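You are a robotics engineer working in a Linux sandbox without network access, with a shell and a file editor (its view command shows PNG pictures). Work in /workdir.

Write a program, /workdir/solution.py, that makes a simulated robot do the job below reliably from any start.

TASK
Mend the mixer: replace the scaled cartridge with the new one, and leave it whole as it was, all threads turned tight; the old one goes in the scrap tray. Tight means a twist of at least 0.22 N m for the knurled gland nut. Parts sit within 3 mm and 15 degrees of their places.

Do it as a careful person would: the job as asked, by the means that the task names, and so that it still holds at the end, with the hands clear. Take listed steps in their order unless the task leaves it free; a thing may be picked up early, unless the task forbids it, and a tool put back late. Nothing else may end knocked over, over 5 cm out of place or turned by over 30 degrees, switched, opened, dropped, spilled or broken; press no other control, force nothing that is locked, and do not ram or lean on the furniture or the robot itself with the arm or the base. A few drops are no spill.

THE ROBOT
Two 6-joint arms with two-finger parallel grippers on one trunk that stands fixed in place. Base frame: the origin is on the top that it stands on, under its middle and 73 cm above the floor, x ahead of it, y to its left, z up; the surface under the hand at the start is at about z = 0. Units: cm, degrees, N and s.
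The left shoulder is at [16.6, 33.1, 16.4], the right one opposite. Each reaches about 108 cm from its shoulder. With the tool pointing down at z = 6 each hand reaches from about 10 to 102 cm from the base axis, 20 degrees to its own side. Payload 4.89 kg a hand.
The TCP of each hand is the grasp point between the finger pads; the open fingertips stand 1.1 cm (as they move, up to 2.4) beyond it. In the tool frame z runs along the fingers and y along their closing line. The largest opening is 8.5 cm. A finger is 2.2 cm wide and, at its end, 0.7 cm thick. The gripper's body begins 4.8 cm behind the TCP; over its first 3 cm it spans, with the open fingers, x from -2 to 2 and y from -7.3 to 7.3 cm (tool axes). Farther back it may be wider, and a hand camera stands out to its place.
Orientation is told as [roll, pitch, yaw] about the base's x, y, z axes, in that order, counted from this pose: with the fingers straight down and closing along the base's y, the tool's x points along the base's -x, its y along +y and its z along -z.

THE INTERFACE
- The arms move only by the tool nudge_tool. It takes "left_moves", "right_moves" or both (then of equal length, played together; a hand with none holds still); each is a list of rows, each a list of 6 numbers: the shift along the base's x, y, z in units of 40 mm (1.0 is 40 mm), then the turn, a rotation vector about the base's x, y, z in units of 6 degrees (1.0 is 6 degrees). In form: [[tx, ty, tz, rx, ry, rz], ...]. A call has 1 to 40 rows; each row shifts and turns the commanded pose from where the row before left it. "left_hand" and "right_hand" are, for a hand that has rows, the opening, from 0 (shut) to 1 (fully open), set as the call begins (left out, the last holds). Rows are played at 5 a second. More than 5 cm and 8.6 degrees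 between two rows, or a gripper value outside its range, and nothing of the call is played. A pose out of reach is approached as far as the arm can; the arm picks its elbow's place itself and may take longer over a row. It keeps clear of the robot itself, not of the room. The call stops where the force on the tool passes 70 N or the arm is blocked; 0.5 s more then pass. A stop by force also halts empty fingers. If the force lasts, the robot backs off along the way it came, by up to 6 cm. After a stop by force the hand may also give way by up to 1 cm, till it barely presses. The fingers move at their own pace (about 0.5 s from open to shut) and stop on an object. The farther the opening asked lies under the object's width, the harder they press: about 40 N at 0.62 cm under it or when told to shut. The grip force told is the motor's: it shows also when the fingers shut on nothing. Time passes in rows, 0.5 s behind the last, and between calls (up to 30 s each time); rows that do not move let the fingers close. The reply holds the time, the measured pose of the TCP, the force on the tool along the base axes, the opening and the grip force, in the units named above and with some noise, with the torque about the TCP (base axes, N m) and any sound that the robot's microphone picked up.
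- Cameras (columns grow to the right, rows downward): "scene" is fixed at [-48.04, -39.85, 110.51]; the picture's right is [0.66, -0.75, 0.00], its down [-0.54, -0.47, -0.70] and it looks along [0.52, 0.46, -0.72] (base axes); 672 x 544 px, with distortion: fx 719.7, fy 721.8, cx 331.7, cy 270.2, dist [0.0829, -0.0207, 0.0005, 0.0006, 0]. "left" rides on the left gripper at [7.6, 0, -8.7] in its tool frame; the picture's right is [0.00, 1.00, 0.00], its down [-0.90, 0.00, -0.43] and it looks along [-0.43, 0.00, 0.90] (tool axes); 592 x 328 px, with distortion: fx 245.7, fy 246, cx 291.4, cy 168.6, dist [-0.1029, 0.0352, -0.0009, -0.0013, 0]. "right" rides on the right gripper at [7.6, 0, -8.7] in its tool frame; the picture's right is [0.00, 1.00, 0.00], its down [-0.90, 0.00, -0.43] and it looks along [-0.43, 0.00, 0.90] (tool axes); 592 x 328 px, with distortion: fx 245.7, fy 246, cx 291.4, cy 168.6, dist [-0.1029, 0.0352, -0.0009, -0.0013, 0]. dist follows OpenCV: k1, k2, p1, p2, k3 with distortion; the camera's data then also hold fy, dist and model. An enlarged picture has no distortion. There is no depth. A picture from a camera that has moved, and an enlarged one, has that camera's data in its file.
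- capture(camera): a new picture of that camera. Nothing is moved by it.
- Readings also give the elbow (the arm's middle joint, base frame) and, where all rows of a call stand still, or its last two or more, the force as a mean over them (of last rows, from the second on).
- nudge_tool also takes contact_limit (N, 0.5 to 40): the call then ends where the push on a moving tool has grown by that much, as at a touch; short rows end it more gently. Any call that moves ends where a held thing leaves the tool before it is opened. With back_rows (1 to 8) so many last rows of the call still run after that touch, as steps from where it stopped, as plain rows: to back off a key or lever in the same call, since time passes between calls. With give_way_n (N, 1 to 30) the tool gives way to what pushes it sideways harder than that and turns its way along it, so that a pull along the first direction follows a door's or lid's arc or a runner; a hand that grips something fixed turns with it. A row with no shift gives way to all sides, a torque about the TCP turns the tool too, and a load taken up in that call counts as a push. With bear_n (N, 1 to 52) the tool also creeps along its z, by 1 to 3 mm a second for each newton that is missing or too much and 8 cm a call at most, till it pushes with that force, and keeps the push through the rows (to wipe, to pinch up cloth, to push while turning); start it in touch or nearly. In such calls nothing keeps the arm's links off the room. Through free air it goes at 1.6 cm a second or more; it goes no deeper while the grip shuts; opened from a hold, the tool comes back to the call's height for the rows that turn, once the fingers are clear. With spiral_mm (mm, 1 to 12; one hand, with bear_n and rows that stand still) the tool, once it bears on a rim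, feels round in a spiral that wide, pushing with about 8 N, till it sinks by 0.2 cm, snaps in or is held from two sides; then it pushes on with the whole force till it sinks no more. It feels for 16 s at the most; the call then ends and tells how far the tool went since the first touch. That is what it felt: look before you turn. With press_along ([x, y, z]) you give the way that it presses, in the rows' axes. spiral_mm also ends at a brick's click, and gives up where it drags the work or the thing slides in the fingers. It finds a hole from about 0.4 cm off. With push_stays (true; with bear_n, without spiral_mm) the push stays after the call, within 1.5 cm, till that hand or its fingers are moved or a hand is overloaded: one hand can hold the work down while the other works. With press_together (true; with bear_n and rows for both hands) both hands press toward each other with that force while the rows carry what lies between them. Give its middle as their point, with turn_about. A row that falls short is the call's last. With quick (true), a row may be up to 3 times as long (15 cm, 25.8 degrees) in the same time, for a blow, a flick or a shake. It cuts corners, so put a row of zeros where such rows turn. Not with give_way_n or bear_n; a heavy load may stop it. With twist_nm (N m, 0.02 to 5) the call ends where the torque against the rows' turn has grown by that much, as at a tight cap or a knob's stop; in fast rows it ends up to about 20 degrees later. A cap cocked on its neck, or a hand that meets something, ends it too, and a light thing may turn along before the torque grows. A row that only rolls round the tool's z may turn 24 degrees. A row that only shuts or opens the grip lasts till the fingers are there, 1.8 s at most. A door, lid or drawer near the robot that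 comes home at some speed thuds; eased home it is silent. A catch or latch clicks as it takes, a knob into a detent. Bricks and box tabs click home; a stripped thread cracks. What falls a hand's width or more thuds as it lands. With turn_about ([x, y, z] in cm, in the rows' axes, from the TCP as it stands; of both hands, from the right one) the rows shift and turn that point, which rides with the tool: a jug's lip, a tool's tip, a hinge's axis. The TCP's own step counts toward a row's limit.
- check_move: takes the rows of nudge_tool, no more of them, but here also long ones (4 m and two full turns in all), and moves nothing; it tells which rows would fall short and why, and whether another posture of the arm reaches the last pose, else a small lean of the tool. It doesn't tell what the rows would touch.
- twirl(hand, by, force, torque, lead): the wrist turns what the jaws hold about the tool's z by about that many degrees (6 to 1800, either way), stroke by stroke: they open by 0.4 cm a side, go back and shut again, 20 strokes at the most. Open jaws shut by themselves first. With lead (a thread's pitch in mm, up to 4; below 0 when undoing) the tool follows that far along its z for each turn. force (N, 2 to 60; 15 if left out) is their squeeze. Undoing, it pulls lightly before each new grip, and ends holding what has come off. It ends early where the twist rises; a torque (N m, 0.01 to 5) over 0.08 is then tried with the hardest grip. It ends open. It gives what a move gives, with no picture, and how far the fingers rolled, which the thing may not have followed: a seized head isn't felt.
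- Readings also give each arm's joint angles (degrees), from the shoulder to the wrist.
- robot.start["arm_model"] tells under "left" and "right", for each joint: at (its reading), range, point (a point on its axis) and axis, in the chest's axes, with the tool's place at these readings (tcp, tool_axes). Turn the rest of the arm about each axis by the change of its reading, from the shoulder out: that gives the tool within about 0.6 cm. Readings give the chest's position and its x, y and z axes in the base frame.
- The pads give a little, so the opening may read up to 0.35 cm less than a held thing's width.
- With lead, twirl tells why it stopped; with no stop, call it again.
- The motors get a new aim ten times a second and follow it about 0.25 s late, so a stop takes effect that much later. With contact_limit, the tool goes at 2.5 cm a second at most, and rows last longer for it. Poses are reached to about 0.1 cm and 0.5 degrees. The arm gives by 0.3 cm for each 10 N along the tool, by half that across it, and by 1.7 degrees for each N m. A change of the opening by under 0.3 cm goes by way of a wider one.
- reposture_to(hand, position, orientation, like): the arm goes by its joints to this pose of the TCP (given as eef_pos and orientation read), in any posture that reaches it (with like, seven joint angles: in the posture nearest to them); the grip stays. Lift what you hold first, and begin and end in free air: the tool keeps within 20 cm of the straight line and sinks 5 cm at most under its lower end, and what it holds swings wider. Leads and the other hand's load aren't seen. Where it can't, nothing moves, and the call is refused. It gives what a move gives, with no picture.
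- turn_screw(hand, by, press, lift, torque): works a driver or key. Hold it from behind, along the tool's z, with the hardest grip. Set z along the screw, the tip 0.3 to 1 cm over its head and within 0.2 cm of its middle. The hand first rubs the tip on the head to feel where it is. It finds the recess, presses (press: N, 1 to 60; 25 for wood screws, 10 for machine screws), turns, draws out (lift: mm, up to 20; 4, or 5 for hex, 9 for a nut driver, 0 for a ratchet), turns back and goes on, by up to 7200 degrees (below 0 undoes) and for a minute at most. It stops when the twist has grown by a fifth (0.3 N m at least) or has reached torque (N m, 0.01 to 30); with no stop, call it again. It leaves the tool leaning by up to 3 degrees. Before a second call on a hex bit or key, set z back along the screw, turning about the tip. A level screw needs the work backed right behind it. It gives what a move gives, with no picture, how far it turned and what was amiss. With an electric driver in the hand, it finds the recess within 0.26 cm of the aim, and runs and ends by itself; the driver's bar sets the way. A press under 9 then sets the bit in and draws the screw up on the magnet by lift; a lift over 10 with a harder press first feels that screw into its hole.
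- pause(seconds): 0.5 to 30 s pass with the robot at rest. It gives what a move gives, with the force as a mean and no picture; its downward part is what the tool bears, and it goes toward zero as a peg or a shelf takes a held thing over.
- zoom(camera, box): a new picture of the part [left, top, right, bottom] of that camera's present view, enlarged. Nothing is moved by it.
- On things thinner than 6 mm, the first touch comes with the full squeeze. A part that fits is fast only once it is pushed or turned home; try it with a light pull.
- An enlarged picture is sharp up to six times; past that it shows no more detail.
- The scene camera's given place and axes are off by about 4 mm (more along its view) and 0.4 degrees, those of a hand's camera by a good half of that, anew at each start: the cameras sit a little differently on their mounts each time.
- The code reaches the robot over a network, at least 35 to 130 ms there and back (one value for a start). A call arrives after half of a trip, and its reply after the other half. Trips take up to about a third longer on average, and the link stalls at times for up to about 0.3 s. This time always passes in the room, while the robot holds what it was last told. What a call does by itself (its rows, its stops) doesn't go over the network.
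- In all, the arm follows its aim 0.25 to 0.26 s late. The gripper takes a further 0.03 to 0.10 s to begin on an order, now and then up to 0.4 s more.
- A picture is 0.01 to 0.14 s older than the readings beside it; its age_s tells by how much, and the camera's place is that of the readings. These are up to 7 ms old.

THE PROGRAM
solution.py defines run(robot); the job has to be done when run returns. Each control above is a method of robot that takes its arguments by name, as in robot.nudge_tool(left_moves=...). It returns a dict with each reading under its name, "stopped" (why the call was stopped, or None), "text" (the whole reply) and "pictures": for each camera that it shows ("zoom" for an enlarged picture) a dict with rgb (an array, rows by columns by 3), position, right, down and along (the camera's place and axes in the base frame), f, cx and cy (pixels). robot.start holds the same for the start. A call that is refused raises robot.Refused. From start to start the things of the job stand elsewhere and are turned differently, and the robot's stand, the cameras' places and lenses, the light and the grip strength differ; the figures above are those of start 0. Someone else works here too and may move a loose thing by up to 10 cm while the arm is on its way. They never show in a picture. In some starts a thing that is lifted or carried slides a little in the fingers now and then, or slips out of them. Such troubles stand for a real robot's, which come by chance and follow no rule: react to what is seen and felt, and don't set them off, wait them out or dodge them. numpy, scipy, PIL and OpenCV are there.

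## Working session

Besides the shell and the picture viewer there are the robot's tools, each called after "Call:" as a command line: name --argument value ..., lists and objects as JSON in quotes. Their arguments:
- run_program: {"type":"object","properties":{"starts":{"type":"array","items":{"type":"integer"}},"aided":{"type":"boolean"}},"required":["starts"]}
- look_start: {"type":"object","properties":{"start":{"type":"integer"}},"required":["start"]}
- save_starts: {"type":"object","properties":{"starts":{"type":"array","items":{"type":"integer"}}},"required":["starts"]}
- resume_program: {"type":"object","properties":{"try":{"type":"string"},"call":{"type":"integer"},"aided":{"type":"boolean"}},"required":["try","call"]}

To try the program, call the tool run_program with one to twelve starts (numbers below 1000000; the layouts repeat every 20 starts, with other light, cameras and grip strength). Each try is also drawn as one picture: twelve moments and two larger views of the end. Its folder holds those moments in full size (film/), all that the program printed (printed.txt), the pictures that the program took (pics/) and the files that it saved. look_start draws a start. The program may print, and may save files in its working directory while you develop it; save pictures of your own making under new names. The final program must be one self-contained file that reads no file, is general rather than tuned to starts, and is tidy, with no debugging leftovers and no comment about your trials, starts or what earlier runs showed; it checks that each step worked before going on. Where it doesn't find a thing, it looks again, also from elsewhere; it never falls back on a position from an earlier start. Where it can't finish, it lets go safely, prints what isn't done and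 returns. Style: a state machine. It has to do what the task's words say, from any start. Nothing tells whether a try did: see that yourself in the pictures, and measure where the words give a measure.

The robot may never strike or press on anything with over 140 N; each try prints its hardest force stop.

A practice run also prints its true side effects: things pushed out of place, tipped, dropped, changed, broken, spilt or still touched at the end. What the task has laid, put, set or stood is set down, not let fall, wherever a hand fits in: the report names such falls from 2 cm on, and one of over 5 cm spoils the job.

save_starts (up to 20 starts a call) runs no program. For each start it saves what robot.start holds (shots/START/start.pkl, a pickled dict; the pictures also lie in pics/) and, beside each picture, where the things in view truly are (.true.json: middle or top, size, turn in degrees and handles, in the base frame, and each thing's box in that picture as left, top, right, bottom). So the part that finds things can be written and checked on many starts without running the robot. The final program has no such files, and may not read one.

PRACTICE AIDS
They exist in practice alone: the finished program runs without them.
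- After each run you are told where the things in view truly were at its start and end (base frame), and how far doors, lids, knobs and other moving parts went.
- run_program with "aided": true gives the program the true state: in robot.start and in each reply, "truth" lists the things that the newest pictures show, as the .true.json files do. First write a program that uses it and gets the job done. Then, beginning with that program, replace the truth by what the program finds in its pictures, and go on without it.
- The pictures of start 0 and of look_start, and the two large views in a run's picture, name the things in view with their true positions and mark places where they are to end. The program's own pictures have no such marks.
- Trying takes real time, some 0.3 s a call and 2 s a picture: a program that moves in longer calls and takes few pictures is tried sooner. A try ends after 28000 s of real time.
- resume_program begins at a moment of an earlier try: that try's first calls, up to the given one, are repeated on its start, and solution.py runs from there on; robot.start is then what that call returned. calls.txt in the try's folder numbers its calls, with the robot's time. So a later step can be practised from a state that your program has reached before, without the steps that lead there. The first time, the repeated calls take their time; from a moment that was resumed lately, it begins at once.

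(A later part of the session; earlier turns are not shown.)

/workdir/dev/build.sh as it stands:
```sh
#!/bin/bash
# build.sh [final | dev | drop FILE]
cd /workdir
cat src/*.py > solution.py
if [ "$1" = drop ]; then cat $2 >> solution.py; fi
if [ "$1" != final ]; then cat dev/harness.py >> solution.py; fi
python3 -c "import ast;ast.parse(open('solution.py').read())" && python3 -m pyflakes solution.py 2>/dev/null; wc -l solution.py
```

```bash
cd /workdir; cat src/50_job*
```

```text
# ---------------------------------------------------------------- the job

State = Enum('State', 'STOW SURVEY MEASURE SEARCH APPROACH GRIP UNSCREW LIFT SET_DOWN INSERT SCREW TIGHTEN PRESS '
                      'RELEASE CHECK RECOVER RETIRE DONE')
Goal = Enum('Goal', {'TABLE': 'standing on the table', 'TRAY': 'in the scrap tray', 'MIXER': 'fitted to the mixer'})

ERRANDS = [(NEW, Goal.TABLE), *((kind, Goal.TABLE) for kind in (LEVER, DOME, NUT, RING)), (OLD, Goal.TRAY),
           *((kind, Goal.MIXER) for kind in (NEW, RING, NUT, DOME, LEVER))]
TRIES = 14              # how often a state may be entered for one errand
TRAVEL_HEIGHTS = (16, 21, 26, 32, 40)
LOOKOUTS = [((34, -18, 38), 0), ((30, -18, 38), 180), ((30, 6, 38), 180), ((30, 28, 38), 180), ((30, 22, 38), 0)]
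PLATE_LOOKOUTS = [((0, 0, 26), 0), ((0, 0, 17), -60), ((0, -3, 15.5), 60), ((0, 0, 17), 150), ((0, 0, 16), 0)]
THREAD = 7 * 360        # more than the gland nut ever needs to be turned
TIGHT = .22             # the twist at which it is tight (N m)


def lookouts(attempt):
    """Stances from which the whole table is seen; other ones at each attempt."""
    shift = 0 if attempt == 1 else 6 * towards(100 * attempt) + 6 * UP
    return [Stance(np.add(position, shift), yaw + 20 * (attempt - 1)) for position, yaw in LOOKOUTS]


class Job:
    """The state machine. Each state is the method of that name, which gives the next state."""

    def __init__(self, robot):
        self.robot, self.arm = robot, Arm(robot, 'right')
        self.errands, self.visits = list(ERRANDS), Counter()
        self.views, self.room = [], None
        self.grasp, self.missed = None, []
        self.held = None        # the pose of the held part in the tool frame
        self.fast = False       # whether the part just fitted was felt to go home

    def run(self):
        state = State.STOW
        try:
            while state is not State.DONE:
                self.visits[state] += 1
                if self.visits[state] > TRIES:
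                    raise Stuck(f'step {state.name} failed {TRIES} times')
                try:
                    state = getattr(self, state.name.lower())()
                except Slipped:
                    state = State.RECOVER
            print('Done: the mixer is whole with its new cartridge, and the scaled one is in the tray.')
        except (Stuck, self.robot.Refused) as reason:
            self.give_up(reason)

    @property
    def kind(self):
        return self.errands[0][0]

    @property
    def goal(self):
        return self.errands[0][1]

    @property
    def pose(self):
        """Where the errand's part is."""
        return self.room.parts.get(self.kind) if self.held is None else self.arm.pose @ self.held

    @property
    def over_seat(self):
        return self.pose[2, 3] - self.kind.seat

    # ------------------------------------------------------------ states

    def stow(self):
        """The left arm is not needed: it swings up and aside, so that the right one reaches everything."""
        left = Arm(self.robot, 'left')
        for arm in (left, self.arm):
            arm.move(arm.stance.at(42), opening=WIDEST)
        for heading in np.linspace(left.heading(left.stance), 160, 5):
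            left.move(Stance(left.base + 17 * towards(heading) + WRIST_OFFSET * towards(heading - 90) + 70 * UP, 90))
        return State.SURVEY

    def survey(self):
        self.arm.move(self.arm.stance.at(max(self.arm.stance.height, 38)))
        for stance in map(self.arm.unwound, lookouts(self.visits[State.SURVEY])):
            if self.arm.reaches(stance):
                self.arm.move(stance)
                self.views.append(self.arm.look())
        if not self.views:
            return State.SURVEY
        self.arm.camera.table = table_tint(self.views)
        bare = find_bare(self.views)
        things = find_plate(self.views, bare), find_tray(self.views), find_leaflet(bare)
        if any(thing is None for thing in things):
            return State.SURVEY
        self.room = Room(bare, *things)
        return State.MEASURE

    def measure(self):
        """Looks at the mixer from several sides, which tells both its exact place and the camera's."""
        room, sightings, agreeing = self.room, [], 0
        room.parts = {kind: room.seat(kind) for kind in (DOME, LEVER)}
        for offset, yaw in PLATE_LOOKOUTS:
            if self.go(Stance(room.mixer[:3, 3] + offset, yaw)):
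                view = self.arm.look_at(apply(room.mixer, 4 * UP), 8.5)
                if not sightings:
                    room.mixer = face_spout(room.mixer, view)
                sightings += sight_marks(view, room.mixer)
                self.arm.camera.mount, room.mixer, agreeing = calibrate(sightings, room.mixer)
                room.parts = {kind: room.seat(kind) for kind in (OLD, RING, NUT, DOME, LEVER)}
        return State.SEARCH if agreeing >= 12 else State.SURVEY

    def search(self):
        """Looks for the part around where it last was, then all over the table."""
        kind, room, attempt, fits = self.kind, self.room, self.visits[State.SEARCH], []
        near, neck = (room.mixer if self.pose is None else self.pose)[:3, 3], apply(room.mixer, 8 * UP)
        nearby = [Stance(at_height(near, 24), self.arm.stance.yaw + yaw) for yaw in (40 * (attempt - 1), 150)]
        for stance in nearby + lookouts(attempt):
            if best(fits)[1] < SURE and self.go(stance, WIDEST):
                view = self.arm.look()
                points = sorted(patches(kind, view, room), key=lambda point: apart(point, near))[:5]
                fits += [find_resting(kind, point, self.arm.look_at(point, 5), room) for point in points]
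                if self.pose is not None and best(fits)[1] < SURE and view.shows(neck):
                    fits.append(find_on_mixer(kind, self.arm.look_at(neck, 5), room))
        pose, score = best(fits)
        if score < SEEN:
            return State.SEARCH
        room.parts[kind] = pose
        return self.judge()

    def approach(self):
        """Brings the open hand just over the part, and makes sure on the way that it is still there."""
        for self.grasp in self.grasps():
            if self.go(self.grasp.stance.raised(7), WIDEST, then=self.grasp.stance):
                break
        else:
            return State.SEARCH
        hover = apply(self.pose, self.kind.shape.points)[:, 2].max() + 3.4
        for height in (self.arm.stance.height, hover):
            if height < self.arm.stance.height:
                self.arm.move(self.grasp.stance.at(height), .8, opening=self.grasp.opening)
            if not self.see():
                return State.SEARCH
            grasps = [grasp for grasp in self.all_grasps(self.pose) if grasp.distance(self.grasp) < 1]
            if not grasps:
                return State.APPROACH
            self.grasp = min(grasps, key=self.grasp.distance)
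        return State.GRIP

    def grip(self):
        arm, grasp = self.arm, self.grasp
        arm.move(grasp.stance.at(arm.stance.height), .3, opening=grasp.opening)
        arm.move(grasp.stance, .3, contact_limit=6)
        if arm.position[2] < grasp.stance.height + .4:
            arm.set_opening(0)
            if self.gripping():
                self.held = inverse(arm.pose) @ self.pose
                threaded = self.kind is NUT and grasp.direct and self.room.on_mixer(self.pose) and self.over_seat < 1.2
                return State.UNSCREW if threaded else State.LIFT
            arm.set_opening(grasp.opening)
        self.missed.append(grasp)
        arm.move(arm.stance.raised(6), 1.)
        return State.SEARCH

    def unscrew(self):
        """Turns the nut back in long strokes till it follows a light pull."""
        arm = self.arm
        least, most = self.stroke()
        for _ in range(math.ceil(THREAD / (most - least))):
            self.regrip(least)
            arm.roll(most - least, twist_nm=1.2)
            if not arm.move(arm.stance.raised(.7), .1, contact_limit=6):
                return State.LIFT
        raise Stuck("the gland nut doesn't come off")

    def lift(self):
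        arm = self.arm
        arm.move(arm.stance.raised(1.5), .3)
        arm.move(arm.stance.at(TRAVEL_HEIGHTS[0]), 1.5)
        ready = self.see_held() and self.grasp.direct and angle_between(self.pose[:3, 2], UP) < 6
        return State.INSERT if ready and self.goal is Goal.MIXER else State.SET_DOWN

    def set_down(self):
        arm, room = self.arm, self.room
        scrapping = self.goal is Goal.TRAY and self.grasp.direct
        place = self.go_to_tray() if scrapping else self.go_to_bare_place()
        if place is None:
            return State.SET_DOWN
        self.see_held()
        stance = self.stance_for(place, self.held)
        arm.move(stance.raised(2), 1.5)
        if scrapping and not self.tray_below():
            return State.SET_DOWN
        if not arm.move(stance.raised(.6), .3, contact_limit=5):
            arm.move(stance.raised(-1.5), .12, contact_limit=4)
        self.check_grip()
        if arm.position[2] > stance.height + 1:
            room.rule_out(place[:3, 3])
            return State.SET_DOWN
        self.held = inverse(arm.pose) @ place
        return State.RELEASE

    def insert(self):
        arm, kind, seat = self.arm, self.kind, self.room.seat(self.kind)
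        entry = (6.9 if kind is NEW else 11.) - kind.seat
        rest = .5 if kind is NUT else 0.
        for yaw in YAWS if not kind.period else range(0, 360, kind.period):
            place = seat @ frame(rotation=turn('z', yaw))
            stance = self.stance_for(place, self.held)
            if self.has_room(stance, [self.room.leaflet_solid()]) and self.go(stance.at(TRAVEL_HEIGHTS[0]), then=stance):
                break
        else:
            return State.SET_DOWN
        for height in (entry + 1, entry):
            if not self.see_held():
                return State.SET_DOWN
            arm.move(self.stance_for(place, self.held).raised(height), .3)
        arm.move(self.stance_for(place, self.held).raised(-.3), .15, contact_limit=5)
        self.see_held()
        if self.over_seat > rest + 1:
            arm.bear(10, spiral_mm=3)
        if kind.period and self.over_seat > .3:
            arm.bear(8, [[0, 0, 0, 0, 0, angle / 6] for angle in [2] * 5 + [-2] * 10 + [2] * 5])
        if self.over_seat > rest + .3:
            arm.bear(10, spiral_mm=3)
        self.check_grip()
        if self.over_seat > rest + 1:
            self.grasp = replace(self.grasp, direct=False)
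            return State.LIFT
        return State.SCREW if kind is NUT else State.PRESS

    def screw(self):
        """Runs the nut down in long strokes till it resists."""
        arm = self.arm
        least, most = self.stroke()
        for _ in range(math.ceil(THREAD / (most - least)) + 1):
            if arm.roll(least - arm.stance.yaw, twist_nm=TIGHT / 2):
                self.regrip((least + most) / 2)
                return State.TIGHTEN
            self.regrip(most)
        return State.RELEASE

    def tighten(self):
        """Turns on in small steps till the twist is well over what is asked, or the fingers slip at more than that."""
        twists = []
        for _ in range(16):
            self.arm.roll(-2.5)
            twists.append(self.arm.mean_twist())
            self.fast = max(twists) > 1.2 * TIGHT
            if twists[-1] > 1.6 * TIGHT or self.fast and twists[-1] < max(twists) / 2:
                break
        return State.RELEASE if self.fast else State.SCREW

    def press(self):
        self.arm.bear(18 if self.kind in (DOME, LEVER) else 8, [Arm.STILL] * 8)
        self.fast = self.over_seat < .3
        return State.RELEASE

    def release(self):
        self.room.parts[self.kind], self.held = self.pose, None
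        self.arm.set_opening(self.grasp.opening)
        self.arm.move(self.arm.stance.raised(6), 1.5)
        return State.CHECK

    def check(self):
        return self.judge() if upright(self.pose) and self.see() else State.SEARCH

    def recover(self):
        """The part has fallen: lets it come to rest before looking for it."""
        self.room.parts[self.kind], self.held, self.fast = self.pose, None, False
        self.arm.set_opening(self.grasp.opening)
        self.arm.move(self.arm.stance.at(max(self.arm.stance.height, TRAVEL_HEIGHTS[0])), 1.5)
        self.arm.wait(2)
        return State.SEARCH

    def retire(self):
        self.arm.move(self.arm.stance.at(max(self.arm.stance.height, 30)), opening=WIDEST)
        return State.DONE

    def give_up(self, reason):
        """Sets down what is held, takes the hand away, and tells what is left to do."""
        arm, steps = self.arm, []
        if self.held is not None:
            if self.over_seat > 1 or not self.room.on_mixer(self.pose):
                steps += [self.go_to_bare_place, lambda: arm.move(arm.stance.at(1), .3, contact_limit=5)]
            steps.append(lambda: arm.set_opening(self.grasp.opening))
        print(f'Gave up: {reason}.')
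        for step in steps + [self.retire]:
            try:
                step()
            except (Slipped, Stuck, self.robot.Refused) as trouble:
                print(f'While letting go: {trouble}.')
        print('Not done: ' + '; '.join(f'{kind.name} {goal.value}' for kind, goal in self.errands) + '.')

    # ------------------------------------------------------------ judging

    def judge(self):
        """Goes on to the next errand if the part is where this one wants it."""
        kind, room, pose = self.kind, self.room, self.pose
        if self.goal is Goal.TABLE:
            done = upright(pose) and not room.on_mixer(pose) and not room.in_tray(pose[:3, 3])
        elif self.goal is Goal.TRAY:
            done = room.in_tray(middle(kind, pose))
        else:
            snapped = kind is not DOME or self.arm.sounds[-1:] == ['snap']
            askew = kind.period and abs(wrap(bearing(pose[:3, 0]) - bearing(room.mixer[:3, 0]), kind.period)) > 10
            done = self.fast and snapped and room.on_mixer(pose) and abs(self.over_seat) < .5 and not askew
        self.fast = False
        if done:
            self.errands.pop(0)
            self.visits.clear()
            self.missed.clear()
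        return State.APPROACH if self.errands else State.RETIRE

    def see(self):
        """Looks whether the part is still about where it was, and notes exactly where."""
        kind, room, point = self.kind, self.room, middle(self.kind, self.pose)
        view = self.arm.look_at(point, 4.5)
        if room.on_mixer(self.pose):
            pose, score = find_on_mixer(kind, view, room)
            if abs(pose[2, 3] - kind.seat) < .35 and pose[2, 2] > .99:
                pose = frame(room.seat(kind)[:3, 3], turn('z', bearing((pose if kind.period else self.pose)[:3, 0])))
        else:
            pose, score = refit(kind, self.pose, view, 1.5)
            if score < SURE or pose[2, 2] < .999:
                pose, score = best([(pose, score), find_resting(kind, point, view, room)])
        if score > SEEN - .05:
            room.parts[kind] = pose
        return score > SEEN - .05

    def gripping(self):
        return abs(self.arm.opening - self.grasp.width) < .5 and self.arm.squeeze > 8

    def check_grip(self):
        if self.arm.opening < self.grasp.width / 2 or self.arm.squeeze < 8:
            raise Slipped

    def see_held(self):
        """Looks how the part sits in the fingers now."""
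        self.check_grip()
        pose, score = find_in_hand(self.kind, self.pose, self.arm.look_at(apply(self.arm.pose, UP), 3.6))
        if score > .3:
            self.held = inverse(self.arm.pose) @ pose
        return score > .3

    def tray_below(self):
        view = self.arm.look()
        floor = apply(self.room.tray, grid(np.arange(-4, 4.1, .5), np.arange(-3, 3.1, .5)) + TRAY_FLOOR * UP)
        return self.all_coloured(view, 'red', floor.reshape(-1, 3))

    def all_coloured(self, view, colour, points):
        """Whether the points that the hand and the held part don't hide have a colour, all but a few."""
        hidden = Solid(self.pose, self.kind.shape.points).shadow(view, 8)
        points = points[view.shows(points) & (sample(hidden, view.project(points)) == 0)]
        return len(points) < 20 or share([view], colour, points).mean() > .96

    # ------------------------------------------------------------ planning

    def stance_for(self, pose, held):
        """The stance in which a part that is held so has that pose, as nearly as the fingers' level line allows."""
        tool = pose @ inverse(held)
        stance = Stance(np.zeros(3), bearing(tool[:3, 1]) - 90, math.degrees(math.asin(tool[2, 0])))
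        return self.arm.unwound(Stance(pose[:3, 3] - apply(stance.pose, held[:3, 3]), stance.yaw, stance.pitch))

    def clearance(self, stances, solids, opening):
        balls = [self.arm.balls(stance, opening) for stance in stances]
        if self.held is not None:
            points = apply(self.held, self.kind.shape.points[::40])
            balls += [(apply(stance.pose, points), np.zeros(len(points))) for stance in stances]
        middles, radii = (np.concatenate(column) for column in zip(*balls))
        return min((solid.distance(middles) - radii).min() for solid in solids)

    def has_room(self, stance, solids, margin=1.):
        return self.arm.allows(stance) and self.clearance([stance], solids, self.grasp.opening) > margin

    def go(self, goal, opening=None, then=None):
        """Goes up, across and down to a stance, if that is free and in reach, and so is a further one."""
        arm, goal = self.arm, self.arm.unwound(goal)
        solids, width = self.room.things(but=self.kind if self.held is not None else None), opening or arm.opening
        if self.clearance([goal], solids, width) < 0:
            return False
        for height in TRAVEL_HEIGHTS:
            up, over = (stance.at(max(stance.height, height)) for stance in (arm.stance, goal))
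            via = [up.eased(), over.eased()]
            gap = self.clearance(up.way_through([*via, over], 2, 12), solids, width)
            if gap > 1.5 and arm.reaches(up, *via, over, goal, then or goal):
                if up.height > arm.stance.height + .3:
                    arm.move(up, 2.5)
                arm.move(over, via=via, opening=opening)
                if over.height > goal.height:
                    arm.move(goal, 2.5)
                return True
        return False

    def all_grasps(self, pose):
        grasps = list(direct_grasps(self.kind, pose)) if upright(pose) else []
        if not grasps or not self.room.on_mixer(pose):
            grasps += other_grasps(self.kind, pose)
        return [replace(grasp, stance=self.arm.unwound(grasp.stance)) for grasp in grasps]

    def grasps(self):
        """The ways to take the part that leave the hand room, the best first."""
        solids = [self.room.leaflet_solid()] if self.room.on_mixer(self.pose) else self.room.things(but=self.kind)
        costs = {}
        for grasp in self.all_grasps(self.pose):
            gap = self.clearance([grasp.stance], solids, grasp.opening)
            if gap > -.2 and self.arm.allows(grasp.stance):
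                costs[grasp] = grasp.cost - min(gap, 1.5) + sum(grasp.distance(other) < 1.5 for other in self.missed)
        return sorted(costs, key=costs.get)

    def handy(self, place, solids):
        """Whether the part could well be taken from a place again."""
        stances = (grasp.stance for grasp in self.all_grasps(place) if grasp.cost < DETOUR)
        stances = (stance for stance in stances if self.has_room(stance, solids, 2) and self.arm.allows(stance.at(24)))
        return any(self.arm.reaches(stance.at(24), stance) for stance in itertools.islice(stances, 2))

    def bare_places(self, solids):
        """Free points of the table; first those near the mixer and well within the arm's reach."""
        room, base = self.room, self.arm.base
        points = MAP[::4, ::4][cv2.distanceTransform(np.uint8(room.bare), cv2.DIST_L2, 5)[::4, ::4] * CELL > 5]
        points = points[np.min([solid.distance(points) for solid in solids], 0) > 6.5]
        points = [point for point in points if min(apart(point, base * (abs(k), k, 0)) for k in (-1, 0, 1)) > 22]
        return sorted(points, key=lambda point: apart(point, room.mixer[:3, 3]) + 2 * max(abs(apart(point, base) - 52), 16))

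    def go_to_bare_place(self):
        """Takes the held part over a free place, and gives its pose there; None if the place turns out to be taken."""
        solids = self.room.things(but=self.kind)
        for point, yaw in itertools.product(self.bare_places(solids), sorted(range(-150, 181, 30), key=abs)):
            place = put_down(self.kind, turn('z', yaw) @ self.grasp.resting, point, 0)
            stance = self.stance_for(place, self.held)
            fit = self.has_room(stance, solids, 3) and self.handy(place, solids)
            if fit and self.go(stance.at(TRAVEL_HEIGHTS[0]), then=stance):
                around = point + grid(*[np.arange(-3.5, 3.6, .5)] * 2).reshape(-1, 3)
                if self.all_coloured(self.arm.look(), 'table', around):
                    return place
                self.room.rule_out(point)
                return None
        raise Stuck('there is no free place on the table')

    def go_to_tray(self):
        """Takes the held part over the tray, and gives its pose in it; None if the tray is not where it was."""
        room, kind = self.room, self.kind
        for yaw in YAWS:
            place = put_down(kind, turn('z', yaw) @ self.grasp.resting, room.tray[:3, 3], TRAY_FLOOR)
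            stance = self.stance_for(place, self.held)
            if self.has_room(stance, room.things(but=kind), .3) and self.go(stance.at(22), then=stance):
                break
        tray = find_tray([self.arm.look()])
        for stance in lookouts(self.visits[State.SET_DOWN]):
            if tray is None and self.go(stance):
                tray = find_tray([self.arm.look()])
        if tray is not None:
            moved, room.tray = apart(tray[:3, 3], room.tray[:3, 3]), tray
            if moved < 1.5 and apart(self.pose[:3, 3], place[:3, 3]) < 1.5:
                return place

    def stroke(self):
        """The least and the greatest yaw between which the hand can turn freely on the mixer."""
        arm, room = self.arm, self.room
        low = Stance(at_height(room.mixer[:3, 3], NUT.seat + NUT.hold))
        solids = [room.leaflet_solid()] + [Solid(pose, kind.shape.points) for kind, pose in room.parts.items() if not room.on_mixer(pose)]
        yaws = arm.heading(low) + np.arange(-160, 161, 20)
        runs = itertools.groupby(yaws, lambda yaw: self.has_room(low.turned_to(yaw), solids, 0))
        longest = max((list(run) for free, run in runs if free), key=len, default=[])
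        if len(longest) < 5:
            raise Stuck('there is no room to turn the gland nut')
        return longest[0], longest[-1]

    def regrip(self, yaw):
        """Takes the nut anew, at another yaw."""
        arm = self.arm
        foot = self.room.seat(NUT)[:3, 3] + .2 * UP
        arm.set_opening(self.grasp.opening)
        arm.roll(yaw - arm.stance.yaw)
        arm.move(Stance(foot + NUT.hold * UP, yaw), .3)
        arm.set_opening(0)
        self.check_grip()
        self.held = inverse(arm.pose) @ frame(foot, turn('z', yaw) @ self.grasp.resting)


def run(robot):
    Job(robot).run()
```

```bash
cd /workdir; cp -r src /tmp/src_bak4; dev/build.sh final; cat dev/mc.py; cat dev/odd.py; cat dev/drop.py; cat dev/harness.py; nproc
```

```text
1401 solution.py
from lib import *
import sys, multiprocessing as mp
class Fake(Arm):
    def __init__(s):
        s.side,s.sign='right',1; s.shoulder=np.array([6,-42,16.4]); s.base=at_height(s.shoulder,0); s.opening=8.5; s.n=0
        s.set(Stance(np.array([30,0,38.])))
    def set(s,st): s.stance=st; s.pose=s.aim=st.pose; s.position=st.position
    def ok(s,st):
        w=apply(st.pose,-WRIST_LENGTH*UP); m,r=s.balls(st,s.opening)
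        if apart(w,s.base)<(25.3 if w[2]<28 else 22): return False
        if np.linalg.norm(m[-1]-s.shoulder)>ARM_LENGTH or abs(st.yaw-s.heading(st))>175: return False
        for y in (-42,42):
            d=np.hypot(m[:,0]-6,m[:,1]-y)-r
            if d[m[:,2]<28].min(initial=99)<8.5: return False
        return True
    def reaches(s,*route):
        s.n+=1
        return all(s.ok(x) for x in s.stance.way_through(route,15,30))
    def move(s,goal,step=4,opening=None,**k):
        s.set(goal)
        if opening: s.opening=opening
    def look(s): return None
def job_of(room):
    j=Job.__new__(Job); j.arm=Fake(); j.errands=list(ERRANDS); j.visits=Counter(); j.room=room; j.grasp=None; j.missed=[]; j.held=None
    j.all_coloured=lambda *a: True
    return j
def free(room,kind,pose,gap):
    pts=apply(pose,kind.shape.points[::7])
    return min(s.distance(pts).min() for s in room.things(but=kind))>gap and min(apart(pose[:3,3],(6,y)) for y in (-42,42))>11 and not room.in_tray(pose[:3,3]) and pose[0,3]>0
def layout(r):
    while True:
        m=frame((r.uniform(23,35),r.uniform(3,22),0))
        lf=frame(m[:3,3]+(r.uniform(16,28),r.uniform(-11,11),0),turn('z',r.uniform(-20,20)))
        if beyond(lf,LEAFLET,apply(m,block(PLATE))).min()<1: continue
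        t=frame(m[:3,3]+(r.uniform(-17,10),r.uniform(-36,-14),0),turn('z',r.uniform(0,180)))
        tp=apply(t,grid(np.linspace(-6,6,7),np.linspace(-5,5,7)).reshape(-1,3))
        if min(beyond(lf,LEAFLET,tp).min(),beyond(m,PLATE,tp).min())<1 or apart(t[:3,3],(6,-42))<24 or np.hypot(*tp[:,:2].T).min()<6: continue
        bare=np.float32((beyond(m,PLATE,MAP)>0)&(beyond(t,TRAY,MAP)>0)&(beyond(lf,LEAFLET,MAP)>0)&(MAP[...,0]<57)&(MAP[...,1]>-50)&(MAP[...,1]<52)&~((MAP[...,0]<9)&(np.abs(MAP[...,1])>36)))
        room=Room(bare,m,t,lf); room.parts={k:room.seat(k) for k in (OLD,RING,NUT,DOME,LEVER)}
        for _ in range(100):
            p=frame((r.uniform(6,48),r.uniform(-34,38),0),turn('z',r.uniform(0,360)))
            if free(room,NEW,p,0): room.parts[NEW]=p; bare[np.linalg.norm(MAP-p[:3,3],axis=-1)<1.5]=0; return room
def take(j):
    for j.grasp in j.grasps():
        if j.go(j.grasp.stance.raised(7),WIDEST,then=j.grasp.stance): break
    else: raise Stuck('no grasp')
    j.arm.move(j.grasp.stance,opening=j.grasp.width); j.held=inverse(j.arm.pose)@j.pose
def park(j):
    j.arm.move(j.arm.stance.at(16)); place=j.go_to_bare_place(); j.arm.move(j.stance_for(place,j.held)); leave(j,place)
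def leave(j,place):
    j.room.parts[j.kind]=place; j.held=None; j.arm.move(j.arm.stance.raised(6),opening=j.grasp.opening)
def sim(args):
    seed,mode=args
    r=np.random.default_rng(seed); room=layout(r); j=job_of(room); notes=[]; j.errands.pop(0); victim=r.integers(5)
    try:
        n=sum(j.go(Stance(room.mixer[:3,3]+o,y)) for o,y in PLATE_LOOKOUTS)
        if n<4: notes.append('looks%d'%n)
        while j.errands:
            k=j.kind
            if j.goal is Goal.MIXER and mode and (mode==2 or len(j.errands)-1==victim):
                for _ in range(200):
                    p=j.pose[:3,3]+r.uniform(3,10)*towards(r.uniform(0,360)); rots=list(resting_turns(k))
                    p=put_down(k,rots[r.integers(len(rots))] if mode==2 else turn('z',r.uniform(0,360)),p,0)
                    if free(room,k,p,.1): room.parts[k]=p; break
            for tries in range(5):
                take(j)
                if k is NUT and j.goal is Goal.TABLE:
                    a,b=j.stroke()
                    if b-a<200: notes.append('stroke%d'%(b-a))
                if j.grasp.direct: break
                if not mode: notes.append('indirect')
                park(j)
                if k is RING: room.parts[k]=put_down(k,np.eye(3),j.pose[:3,3],0) if j.pose[2,2]>.8 else j.pose
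            else: raise Stuck('loop')
            if j.goal is Goal.TABLE: park(j)
            elif j.goal is Goal.TRAY:
                j.arm.move(j.arm.stance.at(16))
                for yaw in YAWS:
                    place=put_down(k,turn('z',yaw)@j.grasp.resting,room.tray[:3,3],TRAY_FLOOR); st=j.stance_for(place,j.held)
                    if j.has_room(st,room.things(but=k),.3) and j.go(st.at(22),then=st): break
                else: raise Stuck('tray')
                j.arm.move(st); leave(j,place)
            else:
                j.arm.move(j.arm.stance.at(16))
                for yaw in YAWS if not k.period else range(0,360,k.period):
                    place=room.seat(k)@frame(rotation=turn('z',yaw)); st=j.stance_for(place,j.held)
                    if j.has_room(st,[room.leaflet_solid()]) and j.go(st.at(16),then=st): break
                else: raise Stuck('insert')
                if k is NUT: j.stroke()
                j.arm.move(st); leave(j,place)
            j.errands.pop(0)
        return seed,None,notes
    except Stuck as e:
        p=j.pose
        gaps=[round(float(s.distance(middle(j.kind,p))),1) for s in room.things(but=j.kind)]
        return seed,'%s %s %s at %s tilt %.0f mixer %s leaflet %s nearest #%d %.1f dbase %.0f'%(e,j.kind.name,j.goal.name,p[:2,3],angle_between(p[:3,2],UP),room.mixer[:2,3],room.leaflet[:2,3],np.argmin(gaps),min(gaps),apart(p[:3,3],j.arm.base)),notes
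if __name__=='__main__':
    cv2.setNumThreads(1)
    mode,n=int(sys.argv[1]),int(sys.argv[2])
    with mp.Pool() as P: res=P.map(sim,[(s,mode) for s in range(n)],1)
    for s,e,no in res:
        if e: print(s,e,no)
    print('fail',sum(bool(e) for _,e,_ in res),'of',n,Counter(x for _,_,no in res for x in no))


def _DROP(spy, job, short):
    import random
    rnd = random.SystemRandom(); grasps = job.grasps; done = {}
    def odd():
        gs = grasps(); key = (job.kind.name, job.goal)
        if job.goal is Goal.MIXER and not job.room.on_mixer(job.pose) and not job.visits[State.LIFT] and job.visits[State.APPROACH] < 4:
            others = [g for g in gs if not g.direct and (g.stance.pitch or rnd.random() < .3)]
            rnd.shuffle(others); gs = others + gs
            if others: spy.say('ODD', short(job.kind), others[0].width, others[0].stance.pitch, round(others[0].stance.yaw), others[0].stance.position)
        return gs
    job.grasps = odd


def _DROP(spy, job, short):
    import random
    arm = job.arm; nudge = arm._nudge; done = set(); rnd = random.SystemRandom(); left = [None]
    def dropping(rows, opening=None, **k):
        key = (job.kind.name, job.goal) if job.errands else None
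        if job.held is None: left[0] = None
        elif spy.tag.startswith('lift') and key not in done:
            done.add(key); left[0] = rnd.randrange(5, 36) if rnd.random() < _P else None
        if left[0] is not None and opening is None and 'bear_n' not in k and 'twist_nm' not in k:
            if left[0] < len(rows):
                i, left[0] = left[0], None
                if i and (stop := nudge(rows[:i], **k)): return stop
                nudge(rows[i:i + 2], arm.opening + 1); arm._aim_here()
                spy.say('FORCED DROP', short(job.kind), arm.position, spy.tag); raise Slipped
            left[0] -= len(rows)
        return nudge(rows, opening, **k)
    arm._nudge = dropping
_P = .4


# ---- development harness (not part of the final program) ----
import pickle as _pk, time as _tm, builtins as _bi, traceback as _tb
_DROP = globals().get('_DROP')
class _Spy:
    def __init__(s, robot):
        s._r = robot; s.start = robot.start; s.Refused = robot.Refused; s.n = 0; s.cost = {}; s.tag = ''; s.log = open('log.txt', 'w'); s.last = robot.start; s.truth = {}; s.hook = None
    def say(s, *a, loud=False):
        s.log.write('## ' + ' '.join(map(str, a)) + '\n'); s.log.flush()
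        if loud: _bi.print('[%d]' % s.n, *a)
    def __getattr__(s, name):
        f = getattr(s._r, name)
        def g(**k):
            if s.hook: k = s.hook(name, k) or k
            t0 = _tm.time(); r = f(**k); s.n += 1; dt = _tm.time() - t0
            key = name + ('' if name != 'check_move' or 'every row' in r['text'] else '_no'); s.cost[key] = s.cost.get(key, 0) + 1
            if 'right_eef_pos' in r: s.last = r
            kk = {a.replace('right_', ''): (len(b) if 'moves' in a else (round(float(b), 2) if isinstance(b, float) else b)) for a, b in k.items()}
            h = 'left' if 'left_moves' in k and 'right_moves' not in k else 'right'
            if r.get('pictures'):
                s.truth = {t['name']: t for t in r.get('truth') or [] if 'centre' in t}
                for key, p in r['pictures'].items():
                    q = dict(p); q['rgb'] = cv2.imencode('.png', p['rgb'])[1]
                    q['state'] = {a: b for a, b in s.last.items() if a not in ('pictures', 'text', 'arm_model', 'truth')}
                    q['truth'] = r.get('truth'); q['camera'] = k.get('camera'); q['tag'] = s.tag
                    j = s.job; q['mount'] = j.arm.camera.mount; q['table'] = j.arm.camera.table; q['held'] = j.held
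                    if j.room: q['room'] = dict(mixer=j.room.mixer, tray=j.room.tray, leaflet=j.room.leaflet, bare=np.uint8(j.room.bare), parts={a.name: b for a, b in j.room.parts.items()})
                    _pk.dump(q, open('%03d_%s.pkl' % (s.n, s.tag), 'wb'))
                s.log.write('%d %s %s\n' % (s.n, name, s.tag))
            elif name == 'check_move':
                if 'every row' not in r['text']: s.log.write('   check %s\n' % r['text'][:160].replace('\n', ' '))
            else:
                extra = [l for l in r['text'].split('\n') if not l.startswith(('t:', 'left_', 'right_', 'chest', 'right joints', 'left joints'))]
                s.log.write('%d %s %s t=%s p=%s o=%s F=%s T=%s w=%s gf=%s %s\n' % (s.n, name[:5], str(kk).replace("'", ''), r['t'], r[h+'_eef_pos'], r[h+'_orientation'], r[h+'_contact_force'], r[h+'_ft_torque'][2], r[h+'_width'], r[h+'_gripper_force'],
                    ' | '.join(extra).replace("the force on the tool changed by as much as was asked; the commanded pose now lies on the row's line, as far along as the tool got", 'CONTACT')))
            s.log.flush()
            return r
        return g
def run(robot):
    spy = _Spy(robot); G = globals(); np.set_printoptions(precision=2, suppress=True, linewidth=200)
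    G['print'] = lambda *a: spy.say(*a, loud=True)
    job = spy.job = Job(spy); trail = []
    def short(kind): return kind.name.split()[0 if 'cartridge' in kind.name else -1]
    def state_hook(name):
        f = getattr(job, name)
        def g():
            k = short(job.kind) + '-' + job.goal.name[:3].lower() if job.errands else ''
            spy.tag = name + '_' + k; n = job.visits[State[name.upper()]]
            spy.say(name.upper(), k, n, 't', spy.last['t'])
            if n > 1 or name in ('recover',) or (name == 'search' and k != 'new-tab'): trail.append('%s:%s#%d' % (name[:4], k, spy.n) if name in ('recover', 'search') or n > 3 else name[:2])
            return f()
        setattr(job, name, g)
    for st in State:
        if st.name != 'DONE': state_hook(st.name.lower())
    def describe(kind, pose):
        if pose is None: return 'None'
        text = 'foot %s tilt %.0f yaw %.0f' % (pose[:3, 3], angle_between(pose[:3, 2], UP), bearing(pose[:3, 0]))
        for name, t in spy.truth.items():
            if short(kind) in name:
                c = apply(pose, (kind.shape.low + kind.shape.high) / 2)
                text += ' | err %s tilt %s dyaw %.0f' % (c - t['centre'], t['tilt'], wrap(bearing(pose[:3, 0]) - t['yaw'] - 90, kind.period or 1))
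        return text
    def fit_hook(name):
        f = G[name]
        def g(kind, *a, **k):
            G['_depth'] += 1; t0 = _tm.process_time()
            try: r = f(kind, *a, **k)
            finally: G['_depth'] -= 1
            if not G['_depth']: spy.say('  ', name, short(kind), '%.2f' % r[1], describe(kind, r[0]), '(%.1fs)' % (_tm.process_time() - t0))
            return r
        G[name] = g
    G['_depth'] = 0
    for name in ('refit', 'find_resting', 'find_on_mixer', 'find_in_hand'): fit_hook(name)
    cal = G['calibrate']
    def _cal(s, m):
        r = cal(s, m); spy.say('   calibrate', len(s), r[2], r[1][:3, 3], '%.1f' % bearing(r[1][:3, 0])); return r
    G['calibrate'] = _cal
    mt = job.arm.mean_twist
    def _mt():
        r = mt(); spy.say('   twist %.2f' % r); return r
    job.arm.mean_twist = _mt
    if _DROP: _DROP(spy, job, short)
    t0 = _tm.time()
    try: job.run()
    except Exception: spy.say(_tb.format_exc()[-900:], loud=True)
    finally: spy.say('t', spy.last['t'], 'real', round(_tm.time() - t0), 'extra:', ' '.join(trail), loud=True); spy.say(spy.cost)
2
```

```bash
cd /workdir/dev; (export OMP_NUM_THREADS=1; for m in 0 1 2; do python3 mc.py $m 100; done > /tmp/mc.txt 2>&1 &) ; sleep 400; cat /tmp/mc.txt; cd ..; dev/build.sh drop dev/odd.py
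```

```text
fail 0 of 100 Counter({'indirect': 8})
fail 0 of 100 Counter()
1501 solution.py
```

Call:
run_program --starts '[61,69,202,203,204,205,206,207,208,210,213,217]' --aided true

```text
start 61: the program ran to its end; ended at 763 s after 551 calls; force stops 0; side effects: none; picture: runs/029_start61/film.png
truly, at the start (base frame, cm): new cartridge middle [30.3, 0.4, 3.2], turned -23.0 degrees; mixer lever middle [22.0, 10.0, 10.0], turned -90.0 degrees; chrome dome middle [24.0, 10.0, 6.9], turned -90.0 degrees; mixer leaflet middle [49.1, 6.5, 13.3], turned -100.0 degrees
truly, at the end (base frame, cm): new cartridge middle [24.0, 10.0, 7.2], turned -90.0 degrees; mixer lever middle [22.1, 10.0, 10.0], turned -90.0 degrees; chrome dome middle [24.0, 10.0, 6.9], turned -89.0 degrees; scaled cartridge middle [20.5, -5.5, 3.6], turned -88.0 degrees; scrap tray top [20.3, -5.6, 0.4], turned -105.0 degrees; mixer leaflet middle [49.1, 6.5, 13.3], turned -100.0 degrees; scrap tray middle [20.3, -5.6, 1.3], turned -105.0 degrees
[551] Done: the mixer is whole with its new cartridge, and the scaled one is in the tray.
[551] t 763.4 real 1147 extra: ap gr li re ch ap gr li re ch ap gr li re ch ap gr li re ch ap gr li re ch

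start 69: the program ran to its end; ended at 881 s after 703 calls; force stops 0; side effects: none; picture: runs/029_start69/film.png
truly, at the start (base frame, cm): new cartridge middle [24.0, -29.6, 3.2], turned -174.0 degrees; mixer lever middle [27.0, 5.0, 10.0], turned -90.0 degrees; chrome dome middle [29.0, 5.0, 6.9], turned -90.0 degrees; scrap tray top [34.5, -26.9, 0.4], turned -87.0 degrees; mixer leaflet middle [53.3, 9.3, 13.3], turned -100.0 degrees; scrap tray middle [34.5, -26.9, 1.3], turned -87.0 degrees
truly, at the end (base frame, cm): mixer lever middle [27.1, 5.0, 10.0], turned -90.0 degrees; chrome dome middle [29.0, 5.0, 6.9], turned -90.0 degrees; scaled cartridge middle [34.5, -27.0, 3.6], turned -90.0 degrees; scrap tray top [34.5, -26.9, 0.4], turned -87.0 degrees; mixer leaflet middle [53.3, 9.3, 13.3], turned -100.0 degrees; scrap tray middle [34.5, -26.9, 1.3], turned -87.0 degrees
[703] Done: the mixer is whole with its new cartridge, and the scaled one is in the tray.
[703] t 881.0 real 1344 extra: ap gr li re ch ap gr li re ch ap gr li sc ti sc ti re ch ap gr li re ch ap gr li re ch

start 202: the program ran to its end; ended at 696 s after 533 calls; force stops 0; side effects: none; picture: runs/029_start202/film.png
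truly, at the start (base frame, cm): new cartridge middle [30.2, 32.4, 3.2], turned 69.0 degrees; mixer lever middle [32.0, 20.0, 10.0], turned -90.0 degrees; chrome dome middle [34.0, 20.0, 6.9], turned -90.0 degrees; scrap tray top [18.8, 4.2, 0.4], turned 100.0 degrees; mixer leaflet middle [54.5, 21.1, 13.3], turned -76.0 degrees
truly, at the end (base frame, cm): new cartridge middle [34.0, 20.1, 7.2], turned -92.0 degrees; mixer lever middle [32.0, 20.0, 10.0], turned -90.0 degrees; chrome dome middle [34.0, 20.0, 6.9], turned -89.0 degrees; scaled cartridge middle [19.0, 4.5, 3.6], turned -89.0 degrees; scrap tray top [18.8, 4.2, 0.4], turned 100.0 degrees; mixer leaflet middle [54.5, 21.1, 13.3], turned -76.0 degrees; scrap tray middle [18.8, 4.2, 1.3], turned 100.0 degrees
[533] Done: the mixer is whole with its new cartridge, and the scaled one is in the tray.
[533] t 695.5 real 1067 extra: ap gr li re ch ap gr li re ch ap gr li re ch ap gr li re ch ap gr li re ch

start 203: the program ran to its end; ended at 648 s after 498 calls; force stops 0; side effects: none; picture: runs/029_start203/film.png
truly, at the start (base frame, cm): new cartridge middle [32.2, -2.4, 3.2], turned 123.0 degrees; mixer lever middle [32.0, 15.0, 10.0], turned -90.0 degrees; chrome dome middle [34.0, 15.0, 6.9], turned -90.0 degrees; scrap tray top [24.5, -13.8, 0.4], turned -55.0 degrees; mixer leaflet middle [55.2, 19.3, 13.3], turned -74.0 degrees; scrap tray middle [24.5, -13.8, 1.3], turned -55.0 degrees
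truly, at the end (base frame, cm): mixer lever middle [32.0, 15.1, 10.0], turned -91.0 degrees; chrome dome middle [34.0, 15.0, 6.9], turned -85.0 degrees; scaled cartridge middle [24.4, -13.6, 3.6], turned -88.0 degrees; scrap tray top [24.5, -13.8, 0.4], turned -55.0 degrees; mixer leaflet middle [55.2, 19.3, 13.3], turned -74.0 degrees; scrap tray middle [24.5, -13.8, 1.3], turned -55.0 degrees
[498] Done: the mixer is whole with its new cartridge, and the scaled one is in the tray.
[498] t 647.6 real 1073 extra: ap gr li re ch ap gr li re ch ap gr li re ch ap gr li re ch ap gr li re ch

start 204: the program ran to its end; ended at 647 s after 500 calls; force stops 0; side effects: none; picture: runs/029_start204/film.png
truly, at the start (base frame, cm): new cartridge middle [12.4, -7.9, 3.2], turned -108.0 degrees; mixer lever middle [27.0, 10.0, 10.0], turned -90.0 degrees; chrome dome middle [29.0, 10.0, 6.9], turned -90.0 degrees; mixer leaflet middle [56.4, 0.1, 13.3], turned -88.0 degrees; scrap tray middle [28.6, -5.0, 1.3], turned 8.0 degrees
truly, at the end (base frame, cm): mixer lever middle [27.0, 10.0, 10.0], turned -90.0 degrees; chrome dome middle [29.0, 10.0, 6.9], turned -89.0 degrees; scaled cartridge middle [28.5, -5.0, 3.6], turned -88.0 degrees; scrap tray top [28.6, -5.0, 0.4], turned 8.0 degrees; scrap tray middle [28.6, -5.0, 1.3], turned 8.0 degrees; mixer leaflet middle [56.4, 0.1, 13.3], turned -88.0 degrees
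[500] Done: the mixer is whole with its new cartridge, and the scaled one is in the tray.
[500] t 646.7 real 1009 extra: ap gr li re ch ap gr li re ch ap gr li re ch ap gr li re ch ap gr li re ch

start 205: the program ran to its end; ended at 647 s after 497 calls; force stops 0; side effects: none; picture: runs/029_start205/film.png
truly, at the start (base frame, cm): new cartridge middle [22.0, -6.4, 3.2], turned -164.0 degrees; mixer lever middle [32.0, 5.0, 10.0], turned -90.0 degrees; chrome dome middle [34.0, 5.0, 6.9], turned -90.0 degrees; scrap tray top [35.9, -16.3, 0.4], turned 29.0 degrees; mixer leaflet middle [60.2, 4.6, 13.3], turned -86.0 degrees; scrap tray middle [35.9, -16.3, 1.3], turned 29.0 degrees
truly, at the end (base frame, cm): mixer lever middle [32.0, 5.0, 10.0], turned -90.0 degrees; chrome dome middle [34.0, 5.0, 6.9], turned -89.0 degrees; scaled cartridge middle [35.8, -15.9, 3.6], turned -90.0 degrees; scrap tray top [35.9, -16.3, 0.4], turned 29.0 degrees; mixer leaflet middle [60.2, 4.6, 13.3], turned -86.0 degrees; scrap tray middle [35.9, -16.3, 1.3], turned 29.0 degrees
[497] Done: the mixer is whole with its new cartridge, and the scaled one is in the tray.
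[497] t 647.5 real 1011 extra: ap gr li re ch ap gr li re ch ap gr li re ch ap gr li re ch ap gr li re ch

start 206: the program ran to its end; ended at 714 s after 525 calls; force stops 0; side effects: none; picture: runs/029_start206/film.png
truly, at the start (base frame, cm): new cartridge middle [14.9, 3.9, 3.2], turned -138.0 degrees; mixer lever middle [22.0, 20.0, 10.0], turned -90.0 degrees; chrome dome middle [24.0, 20.0, 6.9], turned -90.0 degrees; scrap tray top [27.2, -2.4, 0.4], turned 5.0 degrees; mixer leaflet middle [45.9, 20.9, 13.3], turned -88.0 degrees; scrap tray middle [27.2, -2.4, 1.3], turned 5.0 degrees
truly, at the end (base frame, cm): mixer lever middle [22.0, 20.1, 10.0], turned -91.0 degrees; chrome dome middle [24.0, 20.0, 6.9], turned -89.0 degrees; scaled cartridge middle [27.5, -2.5, 3.6], turned -91.0 degrees; scrap tray top [27.2, -2.4, 0.4], turned 5.0 degrees; mixer leaflet middle [45.9, 20.9, 13.3], turned -88.0 degrees; scrap tray middle [27.2, -2.4, 1.3], turned 5.0 degrees
[525] Done: the mixer is whole with its new cartridge, and the scaled one is in the tray.
[525] t 714.4 real 1136 extra: ap gr li re ch ap gr li re ch ap gr li re ch ap gr li re ch ap gr li re ch

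start 207: the program ran to its end; ended at 668 s after 520 calls; force stops 0; side effects: none; picture: runs/029_start207/film.png
truly, at the start (base frame, cm): new cartridge middle [28.5, 32.4, 3.2], turned -173.0 degrees; mixer lever middle [32.0, 20.0, 10.0], turned -90.0 degrees; chrome dome middle [34.0, 20.0, 6.9], turned -90.0 degrees; scrap tray top [31.5, -2.2, 0.4], turned -70.0 degrees; mixer leaflet middle [57.2, 14.3, 13.3], turned -85.0 degrees; scrap tray middle [31.5, -2.2, 1.3], turned -70.0 degrees
truly, at the end (base frame, cm): new cartridge middle [34.0, 20.0, 7.2], turned 90.0 degrees; mixer lever middle [32.1, 20.0, 10.0], turned -90.0 degrees; chrome dome middle [34.0, 20.0, 6.9], turned -89.0 degrees; scaled cartridge middle [31.6, -2.0, 3.6], turned -89.0 degrees; scrap tray top [31.5, -2.2, 0.4], turned -70.0 degrees; mixer leaflet middle [57.2, 14.3, 13.3], turned -85.0 degrees; scrap tray middle [31.5, -2.2, 1.3], turned -70.0 degrees
[520] Done: the mixer is whole with its new cartridge, and the scaled one is in the tray.
[520] t 667.7 real 1090 extra: ap gr li re ch ap gr li re ch ap gr li re ch ap gr li re ch ap gr li re ch

start 208: the program ran to its end; ended at 645 s after 482 calls; force stops 0; side effects: none; picture: runs/029_start208/film.png
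truly, at the start (base frame, cm): new cartridge middle [29.1, 8.8, 3.2], turned 67.0 degrees; mixer lever middle [27.0, 20.0, 10.0], turned -90.0 degrees; chrome dome middle [29.0, 20.0, 6.9], turned -90.0 degrees; scrap tray top [29.1, -13.8, 0.4], turned -68.0 degrees; mixer leaflet middle [49.6, 15.9, 13.3], turned -90.0 degrees; scrap tray middle [29.1, -13.8, 1.3], turned -68.0 degrees
truly, at the end (base frame, cm): new cartridge middle [29.0, 20.0, 7.2], turned -90.0 degrees; mixer lever middle [27.0, 20.0, 10.0], turned -90.0 degrees; chrome dome middle [29.0, 20.0, 6.9], turned -90.0 degrees; scaled cartridge middle [28.9, -13.5, 3.6], turned -91.0 degrees; scrap tray top [29.1, -13.8, 0.4], turned -68.0 degrees; mixer leaflet middle [49.6, 15.9, 13.3], turned -90.0 degrees; scrap tray middle [29.1, -13.8, 1.3], turned -68.0 degrees
[482] Done: the mixer is whole with its new cartridge, and the scaled one is in the tray.
[482] t 645.2 real 996 extra: ap gr li re ch ap gr li re ch ap gr li re ch ap gr li re ch ap gr li re ch

start 210: the program ran to its end; ended at 735 s after 553 calls; force stops 0; side effects: none; picture: runs/029_start210/film.png
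truly, at the start (base frame, cm): new cartridge middle [9.9, 2.1, 3.2], turned 169.0 degrees; mixer lever middle [22.0, 15.0, 10.0], turned -90.0 degrees; chrome dome middle [24.0, 15.0, 6.9], turned -90.0 degrees; mixer leaflet middle [40.5, 18.8, 13.3], turned -86.0 degrees; scrap tray middle [18.9, -10.8, 1.3], turned -122.0 degrees
truly, at the end (base frame, cm): mixer lever middle [22.1, 15.0, 10.0], turned -90.0 degrees; chrome dome middle [24.0, 15.0, 6.9], turned -91.0 degrees; scaled cartridge middle [19.0, -10.5, 3.6], turned -90.0 degrees; scrap tray top [18.9, -10.8, 0.4], turned -122.0 degrees; mixer leaflet middle [40.5, 18.8, 13.3], turned -86.0 degrees; scrap tray middle [18.9, -10.8, 1.3], turned -122.0 degrees
[553] Done: the mixer is whole with its new cartridge, and the scaled one is in the tray.
[553] t 734.6 real 1172 extra: ap gr li re ch ap gr li re ch ap sear:nut-mix#325 ap gr li re ch ap gr li re ch ap gr li re ch

start 213: the program ran to its end; ended at 745 s after 557 calls; force stops 0; side effects: none; picture: runs/029_start213/film.png
truly, at the start (base frame, cm): new cartridge middle [40.3, 10.0, 3.2], turned -34.0 degrees; mixer lever middle [32.0, 10.0, 10.0], turned -90.0 degrees; chrome dome middle [34.0, 10.0, 6.9], turned -90.0 degrees; scrap tray top [29.6, -11.3, 0.4], turned -64.0 degrees; mixer leaflet middle [56.4, 3.4, 13.3], turned -97.0 degrees; scrap tray middle [29.6, -11.3, 1.3], turned -64.0 degrees
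truly, at the end (base frame, cm): new cartridge middle [34.0, 10.0, 7.2], turned -90.0 degrees; mixer lever middle [32.0, 10.0, 10.0], turned -90.0 degrees; chrome dome middle [34.0, 10.0, 6.9], turned -89.0 degrees; scaled cartridge middle [29.5, -11.1, 3.6], turned -90.0 degrees; scrap tray top [29.6, -11.3, 0.4], turned -64.0 degrees; mixer leaflet middle [56.4, 3.4, 13.3], turned -97.0 degrees; scrap tray middle [29.6, -11.3, 1.3], turned -64.0 degrees
[557] Done: the mixer is whole with its new cartridge, and the scaled one is in the tray.
[557] t 745.2 real 1130 extra: sear:new-mix#196 ap gr ap gr li re ch ap gr li re ch ap gr li re ch ap gr li re ch ap gr li re ch

start 217: the program ran to its end; ended at 797 s after 602 calls; force stops 0; side effects: none; picture: runs/029_start217/film.png
truly, at the start (base frame, cm): new cartridge middle [19.7, 13.3, 3.2], turned 76.0 degrees; mixer lever middle [32.0, 10.0, 10.0], turned -90.0 degrees; chrome dome middle [34.0, 10.0, 6.9], turned -90.0 degrees; scrap tray top [33.9, -8.8, 0.4], turned 98.0 degrees; mixer leaflet middle [60.5, 15.1, 13.3], turned -82.0 degrees; scrap tray middle [33.9, -8.8, 1.3], turned 98.0 degrees
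truly, at the end (base frame, cm): mixer lever middle [32.0, 10.0, 10.0], turned -90.0 degrees; chrome dome middle [34.0, 10.0, 6.9], turned -90.0 degrees; scaled cartridge middle [33.9, -8.4, 3.6], turned -89.0 degrees; scrap tray top [33.9, -8.8, 0.4], turned 98.0 degrees; mixer leaflet middle [60.5, 15.1, 13.3], turned -82.0 degrees; scrap tray middle [33.9, -8.8, 1.3], turned 98.0 degrees
[602] Done: the mixer is whole with its new cartridge, and the scaled one is in the tray.
[602] t 796.7 real 1227 extra: ap gr li re ch ap gr li re ch ap gr li sc ti re ch ap gr li re ch ap gr li re ch
```

```bash
cd /workdir; cat /tmp/mc.txt; grep -h "refit lever\|find_resting lever" runs/029*/log.txt | awk '{print}' | grep -v "tilt 0 yaw" | head -40; grep -c . runs/029*/log.txt
```

```text
fail 0 of 100 Counter({'indirect': 8})
fail 0 of 100 Counter()
18 no grasp pressure ring MIXER at [46.5  -7.41] tilt 90 mixer [29.77 15.24] leaflet [52.69 14.7 ] nearest #0 2.3 dbase 53 []
41 no grasp pressure ring MIXER at [ 54.44 -12.19] tilt 90 mixer [34.45 17.59] leaflet [51.96 24.78] nearest #14 2.4 dbase 57 []
43 no grasp pressure ring MIXER at [ 28.18 -16.02] tilt 90 mixer [30.83  3.83] leaflet [47.07 11.29] nearest #12 1.7 dbase 34 []
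50 no grasp pressure ring MIXER at [48.55  5.66] tilt 90 mixer [32.45 18.84] leaflet [55.02 29.26] nearest #0 3.1 dbase 64 []
fail 4 of 100 Counter()
##    refit lever 0.68 foot [23.16  5.14 -0.04] tilt 2 yaw -0 | err [ 0.06  0.05 -0.01] tilt 0 dyaw -0 (0.2s)
##    refit lever 0.77 foot [22.86  5.19  0.04] tilt 2 yaw 0 | err [-0.03  0.07  0.06] tilt 0 dyaw -1 (0.3s)
##    refit lever 0.88 foot [22.89  5.18  0.04] tilt 2 yaw 0 | err [-0.01  0.07  0.06] tilt 0 dyaw -1 (0.2s)
##    refit lever 0.86 foot [22.84  5.17  0.04] tilt 2 yaw 0 | err [-0.06  0.05  0.06] tilt 0 dyaw -1 (0.2s)
runs/029_start202/log.txt:697
runs/029_start203/log.txt:657
runs/029_start204/log.txt:658
runs/029_start205/log.txt:656
runs/029_start206/log.txt:681
runs/029_start207/log.txt:682
runs/029_start208/log.txt:638
runs/029_start210/log.txt:720
runs/029_start213/log.txt:728
runs/029_start217/log.txt:778
runs/029_start61/log.txt:720
runs/029_start69/log.txt:895
```

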